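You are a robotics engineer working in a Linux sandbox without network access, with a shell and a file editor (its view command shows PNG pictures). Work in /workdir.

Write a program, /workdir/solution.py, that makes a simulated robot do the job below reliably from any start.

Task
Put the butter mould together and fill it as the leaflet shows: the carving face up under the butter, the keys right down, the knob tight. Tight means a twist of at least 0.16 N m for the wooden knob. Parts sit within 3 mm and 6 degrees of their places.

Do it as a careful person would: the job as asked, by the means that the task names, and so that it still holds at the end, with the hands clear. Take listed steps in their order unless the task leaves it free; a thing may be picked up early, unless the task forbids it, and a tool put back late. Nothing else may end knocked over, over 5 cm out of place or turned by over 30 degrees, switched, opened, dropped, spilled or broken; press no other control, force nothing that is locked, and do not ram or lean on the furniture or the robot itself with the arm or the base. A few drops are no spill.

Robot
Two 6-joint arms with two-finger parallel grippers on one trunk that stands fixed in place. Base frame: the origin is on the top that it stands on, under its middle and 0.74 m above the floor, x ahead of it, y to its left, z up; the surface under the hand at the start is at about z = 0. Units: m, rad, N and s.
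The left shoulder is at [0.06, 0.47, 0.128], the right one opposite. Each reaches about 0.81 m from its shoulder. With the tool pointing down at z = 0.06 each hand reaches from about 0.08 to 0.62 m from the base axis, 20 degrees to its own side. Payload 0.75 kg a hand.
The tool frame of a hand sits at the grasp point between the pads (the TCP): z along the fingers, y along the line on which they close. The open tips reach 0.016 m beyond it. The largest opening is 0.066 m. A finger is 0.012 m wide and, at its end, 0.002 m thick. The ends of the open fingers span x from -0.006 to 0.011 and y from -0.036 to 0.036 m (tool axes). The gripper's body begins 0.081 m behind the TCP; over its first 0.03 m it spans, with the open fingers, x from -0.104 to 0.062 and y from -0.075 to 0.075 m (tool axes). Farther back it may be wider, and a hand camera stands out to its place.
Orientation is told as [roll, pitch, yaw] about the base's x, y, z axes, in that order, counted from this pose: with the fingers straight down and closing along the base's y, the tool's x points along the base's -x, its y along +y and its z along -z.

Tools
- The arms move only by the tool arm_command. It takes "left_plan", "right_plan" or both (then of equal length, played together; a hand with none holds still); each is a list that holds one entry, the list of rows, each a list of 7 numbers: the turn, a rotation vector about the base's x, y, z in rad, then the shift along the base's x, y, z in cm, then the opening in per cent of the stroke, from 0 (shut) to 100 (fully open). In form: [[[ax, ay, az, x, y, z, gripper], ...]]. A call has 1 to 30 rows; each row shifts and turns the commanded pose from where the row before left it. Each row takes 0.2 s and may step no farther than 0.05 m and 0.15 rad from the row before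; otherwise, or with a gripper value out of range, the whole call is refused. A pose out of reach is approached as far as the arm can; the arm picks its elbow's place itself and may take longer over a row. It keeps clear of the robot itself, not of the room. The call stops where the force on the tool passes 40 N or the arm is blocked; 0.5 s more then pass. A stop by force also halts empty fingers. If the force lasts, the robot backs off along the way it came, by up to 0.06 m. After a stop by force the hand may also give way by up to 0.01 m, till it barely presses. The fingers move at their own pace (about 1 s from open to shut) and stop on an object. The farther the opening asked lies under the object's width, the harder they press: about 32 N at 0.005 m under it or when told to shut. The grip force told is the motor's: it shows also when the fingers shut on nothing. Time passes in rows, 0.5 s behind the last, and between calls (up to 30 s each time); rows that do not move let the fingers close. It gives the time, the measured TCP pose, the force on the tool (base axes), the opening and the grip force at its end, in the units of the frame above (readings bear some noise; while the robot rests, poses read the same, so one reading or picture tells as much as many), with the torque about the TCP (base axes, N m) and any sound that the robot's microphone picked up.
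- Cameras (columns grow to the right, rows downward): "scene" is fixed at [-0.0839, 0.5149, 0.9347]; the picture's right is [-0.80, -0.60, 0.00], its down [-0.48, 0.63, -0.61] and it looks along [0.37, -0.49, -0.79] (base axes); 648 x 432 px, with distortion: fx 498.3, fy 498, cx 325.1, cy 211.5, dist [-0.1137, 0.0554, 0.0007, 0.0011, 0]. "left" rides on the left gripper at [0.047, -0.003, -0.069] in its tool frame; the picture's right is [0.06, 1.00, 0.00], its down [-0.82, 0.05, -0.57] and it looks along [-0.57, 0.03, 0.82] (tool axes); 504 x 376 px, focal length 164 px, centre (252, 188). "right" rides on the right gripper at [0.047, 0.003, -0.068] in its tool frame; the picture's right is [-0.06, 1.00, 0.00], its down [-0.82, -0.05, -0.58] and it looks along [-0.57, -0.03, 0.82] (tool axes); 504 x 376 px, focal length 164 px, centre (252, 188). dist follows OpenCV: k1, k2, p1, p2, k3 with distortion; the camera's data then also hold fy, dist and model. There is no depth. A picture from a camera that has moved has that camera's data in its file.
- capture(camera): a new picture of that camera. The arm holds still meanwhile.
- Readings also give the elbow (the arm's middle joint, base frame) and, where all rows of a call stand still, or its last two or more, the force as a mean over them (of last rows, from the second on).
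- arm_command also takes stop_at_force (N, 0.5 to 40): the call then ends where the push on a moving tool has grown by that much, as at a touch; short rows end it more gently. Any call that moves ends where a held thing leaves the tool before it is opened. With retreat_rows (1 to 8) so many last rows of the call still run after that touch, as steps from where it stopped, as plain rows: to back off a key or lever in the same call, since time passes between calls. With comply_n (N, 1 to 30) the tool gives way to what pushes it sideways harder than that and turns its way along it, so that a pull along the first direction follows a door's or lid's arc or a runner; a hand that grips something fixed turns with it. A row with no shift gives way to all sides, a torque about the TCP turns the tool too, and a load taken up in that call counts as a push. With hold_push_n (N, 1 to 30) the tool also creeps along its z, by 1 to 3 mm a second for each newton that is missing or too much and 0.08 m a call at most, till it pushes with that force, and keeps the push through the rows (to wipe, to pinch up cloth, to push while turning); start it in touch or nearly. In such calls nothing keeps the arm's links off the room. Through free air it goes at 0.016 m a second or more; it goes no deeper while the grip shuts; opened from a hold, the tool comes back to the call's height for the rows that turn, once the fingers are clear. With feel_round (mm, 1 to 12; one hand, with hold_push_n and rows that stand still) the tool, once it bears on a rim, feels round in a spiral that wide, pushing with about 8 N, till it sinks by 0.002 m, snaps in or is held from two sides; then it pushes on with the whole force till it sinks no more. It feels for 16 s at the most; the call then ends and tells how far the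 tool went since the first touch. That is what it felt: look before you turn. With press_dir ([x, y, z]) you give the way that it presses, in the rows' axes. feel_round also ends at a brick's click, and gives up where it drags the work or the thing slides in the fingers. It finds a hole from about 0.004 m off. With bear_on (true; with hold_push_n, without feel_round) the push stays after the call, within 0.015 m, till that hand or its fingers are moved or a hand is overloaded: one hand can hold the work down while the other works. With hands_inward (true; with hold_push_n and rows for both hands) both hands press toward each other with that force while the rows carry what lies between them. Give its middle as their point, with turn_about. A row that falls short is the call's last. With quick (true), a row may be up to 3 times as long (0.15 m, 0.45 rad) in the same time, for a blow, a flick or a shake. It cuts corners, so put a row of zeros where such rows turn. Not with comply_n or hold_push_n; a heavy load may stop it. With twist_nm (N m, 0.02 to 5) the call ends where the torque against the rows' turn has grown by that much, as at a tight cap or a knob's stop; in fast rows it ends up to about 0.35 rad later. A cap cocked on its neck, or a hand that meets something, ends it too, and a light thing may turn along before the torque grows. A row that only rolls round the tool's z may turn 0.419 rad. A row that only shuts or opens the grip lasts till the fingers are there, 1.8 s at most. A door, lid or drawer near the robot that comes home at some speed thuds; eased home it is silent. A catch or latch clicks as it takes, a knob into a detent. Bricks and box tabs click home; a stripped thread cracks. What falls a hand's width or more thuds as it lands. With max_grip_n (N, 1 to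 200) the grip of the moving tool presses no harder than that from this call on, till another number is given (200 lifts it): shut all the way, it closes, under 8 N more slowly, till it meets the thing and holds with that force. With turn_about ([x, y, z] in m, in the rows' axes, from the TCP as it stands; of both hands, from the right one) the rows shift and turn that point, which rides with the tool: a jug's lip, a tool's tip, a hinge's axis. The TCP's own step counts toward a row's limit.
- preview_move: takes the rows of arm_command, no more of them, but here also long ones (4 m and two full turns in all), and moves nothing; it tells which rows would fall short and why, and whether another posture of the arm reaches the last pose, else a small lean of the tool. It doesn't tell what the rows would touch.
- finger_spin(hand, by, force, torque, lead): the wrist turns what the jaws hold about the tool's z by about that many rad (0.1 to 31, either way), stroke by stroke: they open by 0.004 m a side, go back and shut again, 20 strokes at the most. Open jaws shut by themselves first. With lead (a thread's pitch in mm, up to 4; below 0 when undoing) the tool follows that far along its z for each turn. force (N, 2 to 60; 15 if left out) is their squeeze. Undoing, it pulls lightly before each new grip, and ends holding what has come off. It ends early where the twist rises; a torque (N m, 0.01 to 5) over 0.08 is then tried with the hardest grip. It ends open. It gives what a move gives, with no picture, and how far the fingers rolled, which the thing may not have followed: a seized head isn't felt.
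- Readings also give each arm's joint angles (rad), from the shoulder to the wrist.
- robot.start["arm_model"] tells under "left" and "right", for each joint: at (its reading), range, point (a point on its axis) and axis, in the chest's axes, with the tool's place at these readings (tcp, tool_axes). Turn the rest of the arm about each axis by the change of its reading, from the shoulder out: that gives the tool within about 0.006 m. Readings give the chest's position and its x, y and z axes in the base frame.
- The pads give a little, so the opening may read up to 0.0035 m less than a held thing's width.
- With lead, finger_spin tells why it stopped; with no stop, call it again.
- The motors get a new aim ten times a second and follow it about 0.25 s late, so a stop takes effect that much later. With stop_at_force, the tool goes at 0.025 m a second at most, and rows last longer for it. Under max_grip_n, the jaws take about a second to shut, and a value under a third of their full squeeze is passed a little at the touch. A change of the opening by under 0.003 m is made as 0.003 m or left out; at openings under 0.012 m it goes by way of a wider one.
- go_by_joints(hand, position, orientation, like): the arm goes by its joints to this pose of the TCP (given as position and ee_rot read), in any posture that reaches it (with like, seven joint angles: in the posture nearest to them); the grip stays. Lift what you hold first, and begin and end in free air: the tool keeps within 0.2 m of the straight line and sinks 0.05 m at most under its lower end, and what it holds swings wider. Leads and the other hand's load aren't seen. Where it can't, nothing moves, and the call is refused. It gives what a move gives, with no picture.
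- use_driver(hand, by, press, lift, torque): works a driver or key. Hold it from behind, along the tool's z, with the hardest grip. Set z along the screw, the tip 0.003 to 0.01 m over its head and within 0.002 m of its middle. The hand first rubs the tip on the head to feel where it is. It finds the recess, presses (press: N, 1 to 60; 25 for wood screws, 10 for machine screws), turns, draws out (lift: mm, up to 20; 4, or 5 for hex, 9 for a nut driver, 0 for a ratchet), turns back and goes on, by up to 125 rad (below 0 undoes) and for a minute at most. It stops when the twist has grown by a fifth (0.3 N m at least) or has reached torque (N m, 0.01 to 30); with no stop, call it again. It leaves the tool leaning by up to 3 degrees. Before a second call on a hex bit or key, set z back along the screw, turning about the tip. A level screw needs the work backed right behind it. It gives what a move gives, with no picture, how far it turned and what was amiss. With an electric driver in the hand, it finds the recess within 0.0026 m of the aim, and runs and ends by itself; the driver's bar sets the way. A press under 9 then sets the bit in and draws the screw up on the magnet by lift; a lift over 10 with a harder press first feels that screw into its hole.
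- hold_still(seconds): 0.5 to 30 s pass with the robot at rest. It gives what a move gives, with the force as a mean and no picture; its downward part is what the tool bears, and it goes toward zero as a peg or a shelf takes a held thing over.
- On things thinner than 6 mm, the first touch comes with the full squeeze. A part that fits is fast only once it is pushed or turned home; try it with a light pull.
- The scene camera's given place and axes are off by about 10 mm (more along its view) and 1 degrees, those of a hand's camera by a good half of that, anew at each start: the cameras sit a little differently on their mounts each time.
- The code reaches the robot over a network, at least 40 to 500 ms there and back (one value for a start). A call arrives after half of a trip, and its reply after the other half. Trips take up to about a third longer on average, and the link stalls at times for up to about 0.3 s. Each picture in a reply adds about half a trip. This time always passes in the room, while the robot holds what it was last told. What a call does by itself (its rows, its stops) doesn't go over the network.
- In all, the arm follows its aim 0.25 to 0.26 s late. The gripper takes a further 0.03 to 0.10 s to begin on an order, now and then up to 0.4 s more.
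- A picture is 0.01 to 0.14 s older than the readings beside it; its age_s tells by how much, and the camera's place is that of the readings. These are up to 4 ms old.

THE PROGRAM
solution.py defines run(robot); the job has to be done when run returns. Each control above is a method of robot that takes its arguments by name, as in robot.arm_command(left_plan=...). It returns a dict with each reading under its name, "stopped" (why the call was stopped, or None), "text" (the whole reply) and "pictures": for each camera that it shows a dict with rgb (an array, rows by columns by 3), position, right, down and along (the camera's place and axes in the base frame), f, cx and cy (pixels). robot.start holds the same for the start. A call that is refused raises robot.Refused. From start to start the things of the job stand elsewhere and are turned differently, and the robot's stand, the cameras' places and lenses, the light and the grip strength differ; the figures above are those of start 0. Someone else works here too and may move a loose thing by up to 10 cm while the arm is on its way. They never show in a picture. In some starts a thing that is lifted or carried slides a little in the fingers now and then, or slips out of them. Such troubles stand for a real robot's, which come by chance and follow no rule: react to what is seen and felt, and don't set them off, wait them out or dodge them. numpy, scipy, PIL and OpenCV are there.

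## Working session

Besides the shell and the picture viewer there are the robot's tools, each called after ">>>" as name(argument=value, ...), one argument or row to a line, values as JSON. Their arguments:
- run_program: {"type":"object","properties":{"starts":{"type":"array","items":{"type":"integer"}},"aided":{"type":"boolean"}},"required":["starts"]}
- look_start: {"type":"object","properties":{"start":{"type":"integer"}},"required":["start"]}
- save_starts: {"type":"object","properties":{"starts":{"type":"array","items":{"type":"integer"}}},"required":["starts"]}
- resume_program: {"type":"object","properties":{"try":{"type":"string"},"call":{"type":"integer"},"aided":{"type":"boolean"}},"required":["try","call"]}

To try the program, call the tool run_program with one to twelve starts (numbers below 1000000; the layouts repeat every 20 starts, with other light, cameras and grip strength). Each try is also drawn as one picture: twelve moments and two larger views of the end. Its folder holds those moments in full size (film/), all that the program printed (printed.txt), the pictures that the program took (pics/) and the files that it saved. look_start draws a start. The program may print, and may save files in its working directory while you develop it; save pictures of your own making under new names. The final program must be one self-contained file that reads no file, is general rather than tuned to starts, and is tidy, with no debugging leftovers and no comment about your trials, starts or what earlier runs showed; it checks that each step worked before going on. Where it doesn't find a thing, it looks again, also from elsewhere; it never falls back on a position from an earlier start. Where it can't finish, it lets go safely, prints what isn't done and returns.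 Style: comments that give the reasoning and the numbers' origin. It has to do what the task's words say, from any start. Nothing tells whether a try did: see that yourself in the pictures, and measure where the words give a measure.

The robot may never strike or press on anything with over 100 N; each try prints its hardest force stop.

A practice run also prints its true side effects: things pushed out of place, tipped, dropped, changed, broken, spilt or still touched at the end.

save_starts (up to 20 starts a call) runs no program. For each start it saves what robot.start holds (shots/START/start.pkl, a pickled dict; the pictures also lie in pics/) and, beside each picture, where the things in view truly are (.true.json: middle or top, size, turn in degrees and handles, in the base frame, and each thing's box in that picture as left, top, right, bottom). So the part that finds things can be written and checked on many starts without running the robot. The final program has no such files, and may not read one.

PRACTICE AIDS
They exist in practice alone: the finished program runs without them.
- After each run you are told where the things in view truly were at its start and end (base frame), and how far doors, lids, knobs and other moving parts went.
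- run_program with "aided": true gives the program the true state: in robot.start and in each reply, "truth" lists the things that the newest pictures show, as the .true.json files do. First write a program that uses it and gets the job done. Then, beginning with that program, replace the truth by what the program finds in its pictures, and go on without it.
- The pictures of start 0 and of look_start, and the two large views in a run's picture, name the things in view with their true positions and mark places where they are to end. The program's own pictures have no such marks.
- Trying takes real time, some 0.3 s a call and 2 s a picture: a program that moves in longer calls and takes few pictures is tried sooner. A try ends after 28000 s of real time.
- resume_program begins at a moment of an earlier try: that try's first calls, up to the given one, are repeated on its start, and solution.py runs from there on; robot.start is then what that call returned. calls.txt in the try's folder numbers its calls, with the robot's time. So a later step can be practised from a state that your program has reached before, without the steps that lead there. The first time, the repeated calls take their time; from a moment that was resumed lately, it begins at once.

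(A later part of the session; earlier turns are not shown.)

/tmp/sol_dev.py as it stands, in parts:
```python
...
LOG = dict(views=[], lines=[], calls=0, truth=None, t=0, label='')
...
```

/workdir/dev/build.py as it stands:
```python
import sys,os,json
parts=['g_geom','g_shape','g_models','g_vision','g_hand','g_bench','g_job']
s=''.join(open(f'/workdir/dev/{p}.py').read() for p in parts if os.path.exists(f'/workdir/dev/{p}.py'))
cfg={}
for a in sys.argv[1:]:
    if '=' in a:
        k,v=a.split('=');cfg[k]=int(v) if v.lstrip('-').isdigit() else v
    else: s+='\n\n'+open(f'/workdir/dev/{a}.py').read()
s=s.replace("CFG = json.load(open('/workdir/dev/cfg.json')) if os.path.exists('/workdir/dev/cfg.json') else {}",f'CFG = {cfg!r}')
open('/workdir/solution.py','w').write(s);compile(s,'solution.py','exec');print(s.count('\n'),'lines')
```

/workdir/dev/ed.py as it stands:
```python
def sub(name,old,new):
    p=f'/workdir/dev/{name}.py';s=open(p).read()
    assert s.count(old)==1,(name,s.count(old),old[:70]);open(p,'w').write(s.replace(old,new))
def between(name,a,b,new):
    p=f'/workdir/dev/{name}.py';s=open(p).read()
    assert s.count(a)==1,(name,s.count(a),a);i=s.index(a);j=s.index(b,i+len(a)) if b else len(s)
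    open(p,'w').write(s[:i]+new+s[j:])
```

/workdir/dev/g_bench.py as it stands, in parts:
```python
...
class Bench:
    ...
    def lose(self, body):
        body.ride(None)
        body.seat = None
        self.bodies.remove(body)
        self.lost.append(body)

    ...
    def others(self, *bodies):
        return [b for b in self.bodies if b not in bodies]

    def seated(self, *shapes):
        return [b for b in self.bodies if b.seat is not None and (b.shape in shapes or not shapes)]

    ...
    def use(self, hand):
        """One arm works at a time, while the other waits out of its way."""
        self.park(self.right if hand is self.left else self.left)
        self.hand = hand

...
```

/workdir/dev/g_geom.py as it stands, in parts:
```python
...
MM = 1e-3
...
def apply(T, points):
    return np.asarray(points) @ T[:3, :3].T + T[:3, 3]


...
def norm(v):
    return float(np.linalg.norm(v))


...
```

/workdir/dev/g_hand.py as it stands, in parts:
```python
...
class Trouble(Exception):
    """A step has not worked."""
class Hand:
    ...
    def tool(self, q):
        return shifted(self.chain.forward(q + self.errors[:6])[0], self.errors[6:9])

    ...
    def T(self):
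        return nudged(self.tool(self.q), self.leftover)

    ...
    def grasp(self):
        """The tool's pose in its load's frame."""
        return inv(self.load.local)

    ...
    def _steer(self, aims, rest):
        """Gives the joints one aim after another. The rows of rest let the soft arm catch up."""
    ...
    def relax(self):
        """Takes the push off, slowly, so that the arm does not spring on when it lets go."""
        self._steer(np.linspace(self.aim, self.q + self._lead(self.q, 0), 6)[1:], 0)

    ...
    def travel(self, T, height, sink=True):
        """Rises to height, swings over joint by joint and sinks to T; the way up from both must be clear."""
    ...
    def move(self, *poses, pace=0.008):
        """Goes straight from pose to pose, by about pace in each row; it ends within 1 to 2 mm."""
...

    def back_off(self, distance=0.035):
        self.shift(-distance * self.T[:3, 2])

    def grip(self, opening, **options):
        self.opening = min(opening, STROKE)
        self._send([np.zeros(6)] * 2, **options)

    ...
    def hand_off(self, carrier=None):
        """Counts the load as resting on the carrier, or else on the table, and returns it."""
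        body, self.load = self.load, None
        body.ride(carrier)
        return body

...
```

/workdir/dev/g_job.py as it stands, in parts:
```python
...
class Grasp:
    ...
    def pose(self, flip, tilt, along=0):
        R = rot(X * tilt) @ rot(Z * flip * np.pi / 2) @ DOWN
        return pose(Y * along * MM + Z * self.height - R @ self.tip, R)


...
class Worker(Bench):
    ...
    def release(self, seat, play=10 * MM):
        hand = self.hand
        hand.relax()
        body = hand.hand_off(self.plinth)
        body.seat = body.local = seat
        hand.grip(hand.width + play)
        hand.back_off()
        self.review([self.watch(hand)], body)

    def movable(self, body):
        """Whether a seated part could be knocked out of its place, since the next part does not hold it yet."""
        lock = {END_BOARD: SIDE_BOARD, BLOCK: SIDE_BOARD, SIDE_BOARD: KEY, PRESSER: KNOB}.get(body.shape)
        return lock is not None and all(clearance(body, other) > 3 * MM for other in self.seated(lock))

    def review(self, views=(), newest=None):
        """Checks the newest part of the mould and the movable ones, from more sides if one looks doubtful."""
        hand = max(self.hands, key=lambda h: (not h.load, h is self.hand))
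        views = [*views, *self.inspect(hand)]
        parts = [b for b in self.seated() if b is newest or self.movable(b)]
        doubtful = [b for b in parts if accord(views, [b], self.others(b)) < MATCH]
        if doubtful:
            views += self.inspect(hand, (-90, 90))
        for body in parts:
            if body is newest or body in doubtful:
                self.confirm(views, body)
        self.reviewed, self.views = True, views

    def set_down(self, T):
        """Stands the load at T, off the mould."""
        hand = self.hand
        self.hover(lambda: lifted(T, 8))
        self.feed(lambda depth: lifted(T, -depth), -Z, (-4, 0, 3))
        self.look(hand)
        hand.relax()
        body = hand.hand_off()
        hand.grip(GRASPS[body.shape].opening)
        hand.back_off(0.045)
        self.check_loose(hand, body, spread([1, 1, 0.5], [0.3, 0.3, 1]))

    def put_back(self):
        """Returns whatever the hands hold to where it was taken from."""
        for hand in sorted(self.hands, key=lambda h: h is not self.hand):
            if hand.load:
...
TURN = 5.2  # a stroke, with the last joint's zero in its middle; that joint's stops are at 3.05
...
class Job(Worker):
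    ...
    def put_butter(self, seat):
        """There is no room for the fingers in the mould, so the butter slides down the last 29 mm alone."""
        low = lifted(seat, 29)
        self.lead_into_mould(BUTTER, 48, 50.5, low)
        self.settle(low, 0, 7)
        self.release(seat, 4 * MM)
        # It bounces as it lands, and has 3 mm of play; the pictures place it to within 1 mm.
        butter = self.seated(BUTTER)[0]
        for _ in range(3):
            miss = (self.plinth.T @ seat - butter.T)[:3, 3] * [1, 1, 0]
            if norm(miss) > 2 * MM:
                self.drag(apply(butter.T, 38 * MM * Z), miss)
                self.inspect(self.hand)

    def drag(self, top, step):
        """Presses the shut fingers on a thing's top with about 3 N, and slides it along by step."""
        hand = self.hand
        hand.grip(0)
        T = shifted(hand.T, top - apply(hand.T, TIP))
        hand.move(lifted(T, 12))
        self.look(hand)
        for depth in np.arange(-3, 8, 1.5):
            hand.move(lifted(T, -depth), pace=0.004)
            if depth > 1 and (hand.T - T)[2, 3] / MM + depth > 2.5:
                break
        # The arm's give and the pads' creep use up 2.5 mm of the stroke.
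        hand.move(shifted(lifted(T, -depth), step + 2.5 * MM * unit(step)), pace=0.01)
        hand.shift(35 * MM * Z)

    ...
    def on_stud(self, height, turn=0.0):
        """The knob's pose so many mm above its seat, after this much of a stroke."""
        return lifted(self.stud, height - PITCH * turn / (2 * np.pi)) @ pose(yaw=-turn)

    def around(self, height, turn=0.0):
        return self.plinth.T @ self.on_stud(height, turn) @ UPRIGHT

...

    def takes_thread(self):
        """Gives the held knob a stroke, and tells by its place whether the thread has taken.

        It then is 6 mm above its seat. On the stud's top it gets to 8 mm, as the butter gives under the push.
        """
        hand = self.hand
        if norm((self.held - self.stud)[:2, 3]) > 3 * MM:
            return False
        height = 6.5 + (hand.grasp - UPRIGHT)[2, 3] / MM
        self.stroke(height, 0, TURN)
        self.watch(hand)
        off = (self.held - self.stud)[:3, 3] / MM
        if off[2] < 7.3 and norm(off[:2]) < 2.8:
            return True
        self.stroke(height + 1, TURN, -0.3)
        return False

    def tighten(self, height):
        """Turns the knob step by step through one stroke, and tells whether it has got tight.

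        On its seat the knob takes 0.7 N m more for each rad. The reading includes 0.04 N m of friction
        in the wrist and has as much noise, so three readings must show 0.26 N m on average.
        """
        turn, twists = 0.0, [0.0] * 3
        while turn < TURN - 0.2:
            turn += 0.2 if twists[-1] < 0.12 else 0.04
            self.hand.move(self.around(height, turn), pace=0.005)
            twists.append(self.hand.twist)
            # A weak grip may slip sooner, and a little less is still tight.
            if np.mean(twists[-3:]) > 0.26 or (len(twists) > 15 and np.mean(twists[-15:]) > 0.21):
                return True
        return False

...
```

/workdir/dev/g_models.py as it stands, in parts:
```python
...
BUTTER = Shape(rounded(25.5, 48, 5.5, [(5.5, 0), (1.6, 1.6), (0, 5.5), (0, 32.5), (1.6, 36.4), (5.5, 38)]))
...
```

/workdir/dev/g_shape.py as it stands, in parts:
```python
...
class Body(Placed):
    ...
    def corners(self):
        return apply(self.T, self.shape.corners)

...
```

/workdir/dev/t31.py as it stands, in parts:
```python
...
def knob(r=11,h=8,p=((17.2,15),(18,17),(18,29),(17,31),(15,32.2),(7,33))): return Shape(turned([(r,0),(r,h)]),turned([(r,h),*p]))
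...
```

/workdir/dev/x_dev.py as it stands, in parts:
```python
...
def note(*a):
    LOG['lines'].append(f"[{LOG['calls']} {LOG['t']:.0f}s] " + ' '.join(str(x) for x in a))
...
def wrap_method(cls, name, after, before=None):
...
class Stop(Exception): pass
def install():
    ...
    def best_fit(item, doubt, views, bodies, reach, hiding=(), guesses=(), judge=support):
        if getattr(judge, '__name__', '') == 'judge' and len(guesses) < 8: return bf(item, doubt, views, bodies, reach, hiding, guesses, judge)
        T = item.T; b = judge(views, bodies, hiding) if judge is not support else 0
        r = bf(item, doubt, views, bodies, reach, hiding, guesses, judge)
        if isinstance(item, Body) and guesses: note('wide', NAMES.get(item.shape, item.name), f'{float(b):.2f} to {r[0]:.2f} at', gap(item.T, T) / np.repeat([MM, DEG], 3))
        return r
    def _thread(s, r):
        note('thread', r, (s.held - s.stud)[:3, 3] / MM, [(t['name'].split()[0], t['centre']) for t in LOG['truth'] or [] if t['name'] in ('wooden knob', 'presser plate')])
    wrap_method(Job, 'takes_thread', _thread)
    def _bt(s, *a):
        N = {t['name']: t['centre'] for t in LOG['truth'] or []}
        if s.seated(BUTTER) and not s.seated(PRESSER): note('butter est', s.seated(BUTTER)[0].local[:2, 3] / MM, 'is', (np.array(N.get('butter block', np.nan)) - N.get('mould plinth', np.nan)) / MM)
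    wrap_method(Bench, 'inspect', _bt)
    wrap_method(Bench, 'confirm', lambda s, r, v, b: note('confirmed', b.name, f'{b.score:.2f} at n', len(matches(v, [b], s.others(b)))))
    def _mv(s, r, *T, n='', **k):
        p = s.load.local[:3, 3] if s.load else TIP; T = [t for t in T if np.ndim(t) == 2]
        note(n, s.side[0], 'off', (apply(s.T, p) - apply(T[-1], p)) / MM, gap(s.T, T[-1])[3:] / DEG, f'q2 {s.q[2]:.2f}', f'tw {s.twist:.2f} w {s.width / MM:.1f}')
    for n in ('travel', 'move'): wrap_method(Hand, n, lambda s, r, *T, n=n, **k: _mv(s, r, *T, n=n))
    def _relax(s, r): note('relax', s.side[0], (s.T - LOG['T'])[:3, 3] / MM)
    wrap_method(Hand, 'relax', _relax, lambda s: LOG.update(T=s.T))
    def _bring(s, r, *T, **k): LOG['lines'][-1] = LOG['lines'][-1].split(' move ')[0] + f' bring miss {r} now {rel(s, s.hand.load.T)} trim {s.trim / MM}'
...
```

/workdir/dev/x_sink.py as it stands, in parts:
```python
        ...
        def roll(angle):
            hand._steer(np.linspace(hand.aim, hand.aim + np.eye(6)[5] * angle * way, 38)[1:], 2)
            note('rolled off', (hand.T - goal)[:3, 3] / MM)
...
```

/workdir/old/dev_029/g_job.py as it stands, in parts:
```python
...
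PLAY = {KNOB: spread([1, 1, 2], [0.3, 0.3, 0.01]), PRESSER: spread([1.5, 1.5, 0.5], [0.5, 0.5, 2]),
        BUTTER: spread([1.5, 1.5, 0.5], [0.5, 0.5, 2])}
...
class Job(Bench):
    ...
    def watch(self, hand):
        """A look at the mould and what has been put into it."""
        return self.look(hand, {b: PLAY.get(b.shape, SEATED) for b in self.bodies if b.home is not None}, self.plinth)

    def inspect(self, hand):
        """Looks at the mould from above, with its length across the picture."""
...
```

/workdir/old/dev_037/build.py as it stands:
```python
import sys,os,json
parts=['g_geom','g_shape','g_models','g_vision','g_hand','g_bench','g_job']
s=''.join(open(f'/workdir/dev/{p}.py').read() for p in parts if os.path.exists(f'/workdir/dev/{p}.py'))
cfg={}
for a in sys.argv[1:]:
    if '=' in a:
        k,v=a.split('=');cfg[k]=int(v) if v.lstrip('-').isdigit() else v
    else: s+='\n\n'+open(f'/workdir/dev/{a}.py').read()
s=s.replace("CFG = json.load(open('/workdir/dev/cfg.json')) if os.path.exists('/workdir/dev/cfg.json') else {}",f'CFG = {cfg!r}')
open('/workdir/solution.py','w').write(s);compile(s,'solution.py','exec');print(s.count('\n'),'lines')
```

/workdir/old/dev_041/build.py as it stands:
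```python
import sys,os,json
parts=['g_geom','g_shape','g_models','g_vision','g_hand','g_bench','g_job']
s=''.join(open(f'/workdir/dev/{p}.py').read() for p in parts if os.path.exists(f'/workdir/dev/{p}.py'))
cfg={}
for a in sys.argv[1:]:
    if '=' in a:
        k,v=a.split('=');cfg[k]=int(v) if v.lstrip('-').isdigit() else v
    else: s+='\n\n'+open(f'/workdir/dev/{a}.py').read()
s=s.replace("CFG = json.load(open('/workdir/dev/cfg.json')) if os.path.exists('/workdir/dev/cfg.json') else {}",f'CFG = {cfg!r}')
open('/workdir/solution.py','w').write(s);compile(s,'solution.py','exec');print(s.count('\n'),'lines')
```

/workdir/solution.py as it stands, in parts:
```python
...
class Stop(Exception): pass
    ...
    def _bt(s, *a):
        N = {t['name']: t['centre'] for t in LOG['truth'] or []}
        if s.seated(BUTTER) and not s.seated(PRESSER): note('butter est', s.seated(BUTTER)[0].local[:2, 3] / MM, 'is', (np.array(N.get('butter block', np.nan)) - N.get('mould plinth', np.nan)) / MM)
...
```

```bash
cd /workdir && cut -c1-230 runs/043_start61/log.txt | sed -E 's/ +/ /g; s/\[[0-9]+ [0-9]+s\]//; s/shoulder aims.*//; s/q2.*//' | grep -v "grip\|true\|relax l" | paste - - | head -60
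```

```text
 ===== 1 end board	 travel r off [ 0.73 0.38 -0.33] [-0. -0.07 0.07] 
 moved [ 1011.26 1275.25 -1523.62 17.75 298.58] aim-q [ -0.6 5.28 -31.65 2.37 14.25] 	 travel l off [-2.66 -0.85 0.14] [-0.18 -0.04 -0.29] 
 moved [ -1.05 -33.39 145.71 -0.92 -109.3 ] aim-q [ -3.55 -37.56 -26.46 -0.58 13.38] 	 move l off [-1.79 -0.81 -4.64] [-0. 0.01 0.02] 
 moved [-1.6 0.47 -6.2 -2.93 8.65] aim-q [ -1.73 0.48 -33.27 3.04 14.74] 	 move l off [-0.95 0.66 -3.07] [ 0.22 -0.04 0.14] 
 moved [ 0.44 9.15 -20.77 -3.06 8.03] aim-q [ 0.42 -11.56 -3.58 4.35 -0.34] 	 rolled off [ 1.11 -0.29 -0.75]
 moved [-0.47 -0.76 7.15 -0.08 -5.3 ] aim-q [ 1.14 -9.79 -13.27 2.17 6.66] 	 rolled off [ 1.12 -0.2 -2.65]
 moved [ 2.23 -6.13 20.09 4.34 -17.81] aim-q [ 4.49 -43.81 -10.72 0.32 5.02] 	 move l off [ 0.42 -0.54 -3.33] [-0.11 0.06 0.02] 
 moved [ 0.58 1.99 -11.38 0.58 8.53] aim-q [ 2.81 -22.54 -12.4 -3.53 6.52] 	 move l off [ 0.1 -0.85 -1.03] [-0.17 0.06 0.03] 
 moved [ 0.33 -1. 2.76 -0.7 -4.5 ] aim-q [ 1.67 -24.38 -7.26 1.2 1.5 ] 	 relaxed off [ 0.32 -1.2 -1.31]
 moved [ 1.01 0.1 5.22 -6.07 -3.39] aim-q [ 0.85 -23.28 -14.65 4.48 6.56] 	 rolled off [ 0.32 -1.01 -2.92]
 moved [ 0.08 1.81 -10.03 3.68 6.57] aim-q [ 1.12 -23.58 -8.05 -1.46 2.1 ] 	 rolled off [-0.39 -1.6 -1.12]
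 moved [ 1.98 1.95 -3.08 -2.86 0.98] aim-q [ 2.13 -13.03 -6.72 -4.38 5.13] 	 move l off [-0.16 -1.09 0.6 ] [-0.29 -0.05 0.02] 
 moved [-0.11 2.56 -9.55 -1.9 14.02] aim-q [ 1.24 -24.87 7.74 -0.86 -9.89] 	 move l off [-0.49 0.34 2.03] [0.11 0.07 0.04] 
 moved [ 1.26 0.14 -0.56 1.07 1.06] aim-q [ 0.25 -24.8 0.54 -0.15 -2.36] 	 rolled off [-0.68 -0.3 -0.06]
 moved [-0.09 -1.16 -5.63 -0.09 8.36] aim-q [ 0.05 -23.53 -1.86 -1.11 -4.51] 	 rolled off [-1.27 0.3 -0.08]
 moved [ 2.01 3.58 -6.6 0.27 -4.95] aim-q [ 0.35 -22.67 13.21 -0.45 -13.76] 	 move l off [-0.58 -1.16 1.99] [-0.16 -0.06 -0.27] 
 moved [-1.08 0.99 4.31 1. -4.84] aim-q [ 0.43 -40.77 8.86 -1.69 -8.9 ] 	 move l off [-0.08 -1.26 0.18] [-0.17 0.01 0.02] 
 moved [-0.07 -1.99 0.46 0.41 -2.96] aim-q [ 2.07 -23.4 -4.96 0.09 -0.04] 	 relaxed off [ 0.12 -1.62 1.11]
 moved [ 1.37 -1.08 2.7 -2.67 2.74] aim-q [ 0.46 -24.54 -0.19 2.95 -4.44] 	 rolled off [-0.29 -1.71 1.9 ]
 moved [-0.88 -0.58 0.31 2.79 -3.87] aim-q [ 1.55 -25.76 2.37 -0.83 -3.37] 	 rolled off [ 0. -2.31 2.01]
 moved [ 1.51 3.45 6.69 -3.01 -7.78] aim-q [ 0.24 -25.81 8.01 -0.54 -4.78] 	 move l off [ 0.3 -1.91 0.23] [-0.29 -0.22 0.12] 
 moved [-2.42 -0.98 6.76 2.4 3.84] aim-q [ 1.91 -41.53 1.27 -0.66 0.41] 	 move l off [-0.08 0.21 -1.27] [0.11 0.18 0.19] 
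 moved [ 0.48 -1.67 -5.77 -2.29 6.9 ] aim-q [ 1.47 -37.63 -5.5 1.44 0.23] 	 rolled off [-0.62 1.28 -1.18]
 moved [-0.12 -2.1 -8.77 2.96 6.19] aim-q [ 0.92 -34.63 -2.04 -1.55 -1.53] 	 rolled off [-1.24 0.79 1.44]
 moved [ 2.63 9.03 -8.6 -3.15 -13.96] aim-q [ 0.41 -7.33 -2.47 -0.42 -0.78] 	 move l off [ 0.63 -2.7 1.19] [-0.57 -0.4 -0.12] 
 moved [ 0.2 -3.52 17.54 0.84 3.98] aim-q [ -1.11 -29.05 -9.44 1.11 5.24] 	 move l off [-1.68 0.55 -2.19] [ 0.29 0.18 -0.11] 
 moved [ 0.53 0.12 1.06 -1.2 -3.07] aim-q [ 1.47 -25.41 -5.56 1.7 0.07] 	 relaxed off [-1.43 0.06 -2.56]
 moved [ 1.1 1.37 -14.01 -5.17 10.31] aim-q [ 1.07 -27.34 8.72 2.99 -11.19] 	 rolled off [-1.45 -0.03 0.65]
 moved [ 0.23 0.35 0.4 0.61 -0.33] aim-q [ 1.17 -25.56 3.84 0.66 -7.46] 	 rolled off [-1.75 -0.13 0.15]
 moved [ 1.03 0.23 11.34 0.28 -21.97] aim-q [ -1.34 -12.53 -7.71 0.49 6.17] 	 move l off [-0.39 -2.07 -1.35] [-0.39 -0.23 -0.25] 
 moved [-1.6 2.37 -4.39 0.7 10.59] aim-q [ -0.25 -15.85 -14.91 -0.42 5.61] 	 move l off [-0.55 -0.44 -1.34] [ 0.01 0.06 -0.12] 
 moved [ 1.54 1.28 -0.07 -6.3 -3.85] aim-q [ 0.78 -15.86 -15.82 4.01 8.19] 	 rolled off [ 0.79 -0.05 -1.62]
 moved [-1.59 -0.93 -2.76 3.61 0.28] aim-q [ 2.72 -17.09 -9.23 -1.51 5.05] 	 rolled off [ 1.08 -0.44 -0.31]
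 moved [ 2.6 2.17 2.3 -0.12 -0.97] aim-q [ 2.8 -29.99 5.88 -1. -8.54] 	 move l off [-0.14 -0.44 -0.24] [ 0.01 0.06 -0.12] 
 moved [-0.03 -0.37 12.83 0.66 -9.71] aim-q [ 1.53 -39.9 -7.29 -1.55 2.45] 	 move l off [-0.36 -0.32 -3.87] [ 0.12 0.17 -0.13] 
 moved [-0.05 -0.47 0.67 1.05 -7.74] aim-q [ 2.05 -24.87 -5.17 -0.55 4.74] 	 relaxed off [ 0.28 -1.66 -3.8 ]
 moved [ 1.04 -1.46 -0.05 -3.63 3.1 ] aim-q [ 0.33 -23.4 -5.47 3.06 1.98] 	 rolled off [-0.32 -1.27 -3.11]
 moved [ 0.69 -1.92 4.22 0.9 1.24] aim-q [ 0.27 -23.04 -6.94 -0.49 -1.18] 	 rolled off [-1.32 -0.86 -3.35]
```

```bash
cd /workdir && cat dev/ed.py && python3 - <<'EOF'
exec(open('/workdir/dev/ed.py').read())
sub('g_hand','''    def back_off(self, distance=0.035):''','''    def roll(self, angle):
        """Turns the tool about its z. The other joints keep their aims, so their friction holds them still."""
        turn = np.eye(6)[5] * angle * np.sign(self.chain.axis[5] @ self.chain.tool[:3, 2])
        self._steer(np.linspace(self.aim, self.aim + turn, int(abs(angle) / 0.14) + 2)[1:], 2)

    def back_off(self, distance=0.035):''')
between('g_job','''        # It bounces as it lands, and has 3 mm of play; the pictures''','''    def drag(self''','''        # It bounces as it lands, and has 3 mm of play.
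        butter = self.seated(BUTTER)[0]
        for _ in range(4):
            miss = -self.butter_offset(butter)
            if norm(miss) < 2 * MM:
                return
            self.drag(apply(butter.T, 38 * MM * Z), self.plinth.T[:3, :3] @ miss)

    def butter_offset(self, butter):
        """How far the butter lies from the middle of the mould, to about 0.5 mm.

        A wall's rim is easily taken for its edge, so the fit sets out from all four corners. Its round
        edges fade into the walls' shade: the fit errs by 0.4 mm, and shows 0.6 of an offset along y.
        """
        views, butter.local = self.inspect(self.hand), butter.seat
        guesses = [butter.T @ pose([x * MM, y * MM, 0]) for x in (-2.5, 2.5) for y in (-2, 2)]
        best_fit(butter, PLAY[BUTTER], views, [butter], 4, self.others(butter), guesses)
        return (butter.local[:3, 3] - 0.4 * MM) * [1, 1 / 0.6, 0]

''')
between('g_job','''            hand.hand_off(self.plinth)
            knob.seat = knob.local = self.on_stud(7, TURN)''','''    def takes_thread(self)''','''            hand.relax()
            hand.hand_off(self.plinth)
            knob.seat = knob.local = self.on_stud(7, TURN)
            hand.grip(grasp.opening)
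            hand.roll(-TURN)
        else:
            self.use(hand)
            hand.opening = grasp.opening
            hand.travel(self.around(40), self.ceiling)
        for _ in range(12):
            self.watch(hand)
            height = (knob.local - seat)[2, 3] / MM
            self.poise(self.around(height))
            # A light grip slips at about 0.15 N m, should the knob get to its seat early.
            hand.grip(0, max_grip_n=12 if height > 1.5 else 30)
            if hand.width < grasp.width - 5 * MM:
                self.lose(knob)
                raise Trouble("the knob is not on the stud")
            if height > 1.5:
                hand.roll(TURN)
            elif self.tighten():
                knob.seat = knob.local = seat
                hand.grip(grasp.opening)
                hand.back_off()
                return self.review([self.watch(hand)], knob)
            knob.seat = knob.local = self.on_stud(max(height, 1), TURN)
            hand.grip(grasp.opening)
            hand.roll(-TURN)
        raise Trouble("the knob does not get tight")

    def poise(self, T):
        """Brings the open hand to rest at T. Once it grips, any shift of it would drag the loose presser along."""
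        for _ in range(5):
            self.hand.move(T)
            self.hand.relax()
            off = (self.hand.T - T)[:3, 3] / MM
            if norm(off[:2]) < 1.3 and abs(off[2]) < 3:
                return

''')
sub('g_job','''    def tighten(self, height):''','''    def tighten(self):''')
sub('g_job','''            turn += 0.2 if twists[-1] < 0.12 else 0.04
            self.hand.move(self.around(height, turn), pace=0.005)
''','''            step = 0.2 if twists[-1] < 0.12 else 0.04
            turn += step
            self.hand.roll(step)
''')
EOF
sed -n '/def butter_offset/,/def drag/p;/def screw_knob/,/def leave/p' dev/g_job.py | head -120
```

```text
def sub(name,old,new):
    p=f'/workdir/dev/{name}.py';s=open(p).read()
    assert s.count(old)==1,(name,s.count(old),old[:70]);open(p,'w').write(s.replace(old,new))
def between(name,a,b,new):
    p=f'/workdir/dev/{name}.py';s=open(p).read()
    assert s.count(a)==1,(name,s.count(a),a);i=s.index(a);j=s.index(b,i+len(a)) if b else len(s)
    open(p,'w').write(s[:i]+new+s[j:])
    def butter_offset(self, butter):
        """How far the butter lies from the middle of the mould, to about 0.5 mm.

        A wall's rim is easily taken for its edge, so the fit sets out from all four corners. Its round
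        edges fade into the walls' shade: the fit errs by 0.4 mm, and shows 0.6 of an offset along y.
        """
        views, butter.local = self.inspect(self.hand), butter.seat
        guesses = [butter.T @ pose([x * MM, y * MM, 0]) for x in (-2.5, 2.5) for y in (-2, 2)]
        best_fit(butter, PLAY[BUTTER], views, [butter], 4, self.others(butter), guesses)
        return (butter.local[:3, 3] - 0.4 * MM) * [1, 1 / 0.6, 0]

    def drag(self, top, step):
    def screw_knob(self, seat):
        """The wrist turns the knob, so a hand must stand upright over the stud: the one that stretches less."""
        knob, grasp = next(b for b in self.bodies if b.shape is KNOB), GRASPS[KNOB]
        routes = [[lifted(seat, z) @ pose(yaw=yaw * DEG) for z in (28, 8)] for yaw in range(0, 360, 30)]
        postures = [(h.solve(self.plinth.T @ T @ UPRIGHT), h, T) for h in self.hands for T, _ in routes]
        if all(q is None for q, _, _ in postures):
            raise Trouble("no hand reaches over the stud")
        q, hand, above = max(postures, key=lambda p: 0 if p[0] is None else p[0][2])
        start = pose(yaw=yaw_of(above) + TURN / 2 - hand.sign * q[5])
        self.stud = self.find_stud(seat) @ start
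        if knob.seat is None:
            self.fetch(KNOB, routes, [hand], [0])
            # The knob is round, so it may count as turned any way in the fingers.
            knob.local = knob.local @ pose(yaw=-yaw_of(UPRIGHT @ knob.local))
            hand.travel(self.around(36), self.ceiling, sink=False)
            self.views.append(self.watch(hand))
            self.stud = self.find_stud(seat) @ start
            self.hover(lambda: self.on_stud(21))
            # The stud is 11.3 mm long, and the knob slides down to 7 mm before the thread takes.
            self.enter(lambda depth: self.on_stud(11.3 - depth), -Z, [X, Y], needed=2.5, proof=self.takes_thread)
            hand.relax()
            hand.hand_off(self.plinth)
            knob.seat = knob.local = self.on_stud(7, TURN)
            hand.grip(grasp.opening)
            hand.roll(-TURN)
        else:
            self.use(hand)
            hand.opening = grasp.opening
            hand.travel(self.around(40), self.ceiling)
        for _ in range(12):
            self.watch(hand)
            height = (knob.local - seat)[2, 3] / MM
            self.poise(self.around(height))
            # A light grip slips at about 0.15 N m, should the knob get to its seat early.
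            hand.grip(0, max_grip_n=12 if height > 1.5 else 30)
            if hand.width < grasp.width - 5 * MM:
                self.lose(knob)
                raise Trouble("the knob is not on the stud")
            if height > 1.5:
                hand.roll(TURN)
            elif self.tighten():
                knob.seat = knob.local = seat
                hand.grip(grasp.opening)
                hand.back_off()
                return self.review([self.watch(hand)], knob)
            knob.seat = knob.local = self.on_stud(max(height, 1), TURN)
            hand.grip(grasp.opening)
            hand.roll(-TURN)
        raise Trouble("the knob does not get tight")

    def poise(self, T):
        """Brings the open hand to rest at T. Once it grips, any shift of it would drag the loose presser along."""
        for _ in range(5):
            self.hand.move(T)
            self.hand.relax()
            off = (self.hand.T - T)[:3, 3] / MM
            if norm(off[:2]) < 1.3 and abs(off[2]) < 3:
                return

    def takes_thread(self):
        """Gives the held knob a stroke, and tells by its place whether the thread has taken.

        It then is 6 mm above its seat. On the stud's top it gets to 8 mm, as the butter gives under the push.
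        """
        hand = self.hand
        if norm((self.held - self.stud)[:2, 3]) > 3 * MM:
            return False
        height = 6.5 + (hand.grasp - UPRIGHT)[2, 3] / MM
        self.stroke(height, 0, TURN)
        self.watch(hand)
        off = (self.held - self.stud)[:3, 3] / MM
        if off[2] < 7.3 and norm(off[:2]) < 2.8:
            return True
        self.stroke(height + 1, TURN, -0.3)
        return False

    def tighten(self):
        """Turns the knob step by step through one stroke, and tells whether it has got tight.

        On its seat the knob takes 0.7 N m more for each rad. The reading includes 0.04 N m of friction
        in the wrist and has as much noise, so three readings must show 0.26 N m on average.
        """
        turn, twists = 0.0, [0.0] * 3
        while turn < TURN - 0.2:
            step = 0.2 if twists[-1] < 0.12 else 0.04
            turn += step
            self.hand.roll(step)
            twists.append(self.hand.twist)
            # A weak grip may slip sooner, and a little less is still tight.
            if np.mean(twists[-3:]) > 0.26 or (len(twists) > 15 and np.mean(twists[-15:]) > 0.21):
                return True
        return False

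    def leave(self):
```

```bash
cd /workdir && python3 - <<'EOF'
exec(open('/workdir/dev/ed.py').read())
sub('x_dev','''    def _bt(s, *a):''','''    def _bt(s, r, *a):''')
sub('x_dev','''note('butter est', s.seated(BUTTER)[0].local[:2, 3] / MM, 'is',''','''note('butter est', r[:2] / MM, 'is',''')
sub('x_dev','''wrap_method(Bench, 'inspect', _bt)''','''wrap_method(Job, 'butter_offset', _bt)
    wrap_method(Job, 'poise', lambda s, r, T: note('poised', (s.hand.T - T)[:3, 3] / MM))
    wrap_method(Hand, 'roll', lambda s, r, a: note(f'roll {a:.2f} shifted', (s.T - LOG['T'])[:3, 3] / MM, f'tw {s.twist:.2f} w {s.width / MM:.1f}'), lambda s, a: LOG.update(T=s.T))''')
EOF
python3 dev/build.py x_dev troubles=7
```

```text
2068 lines
```

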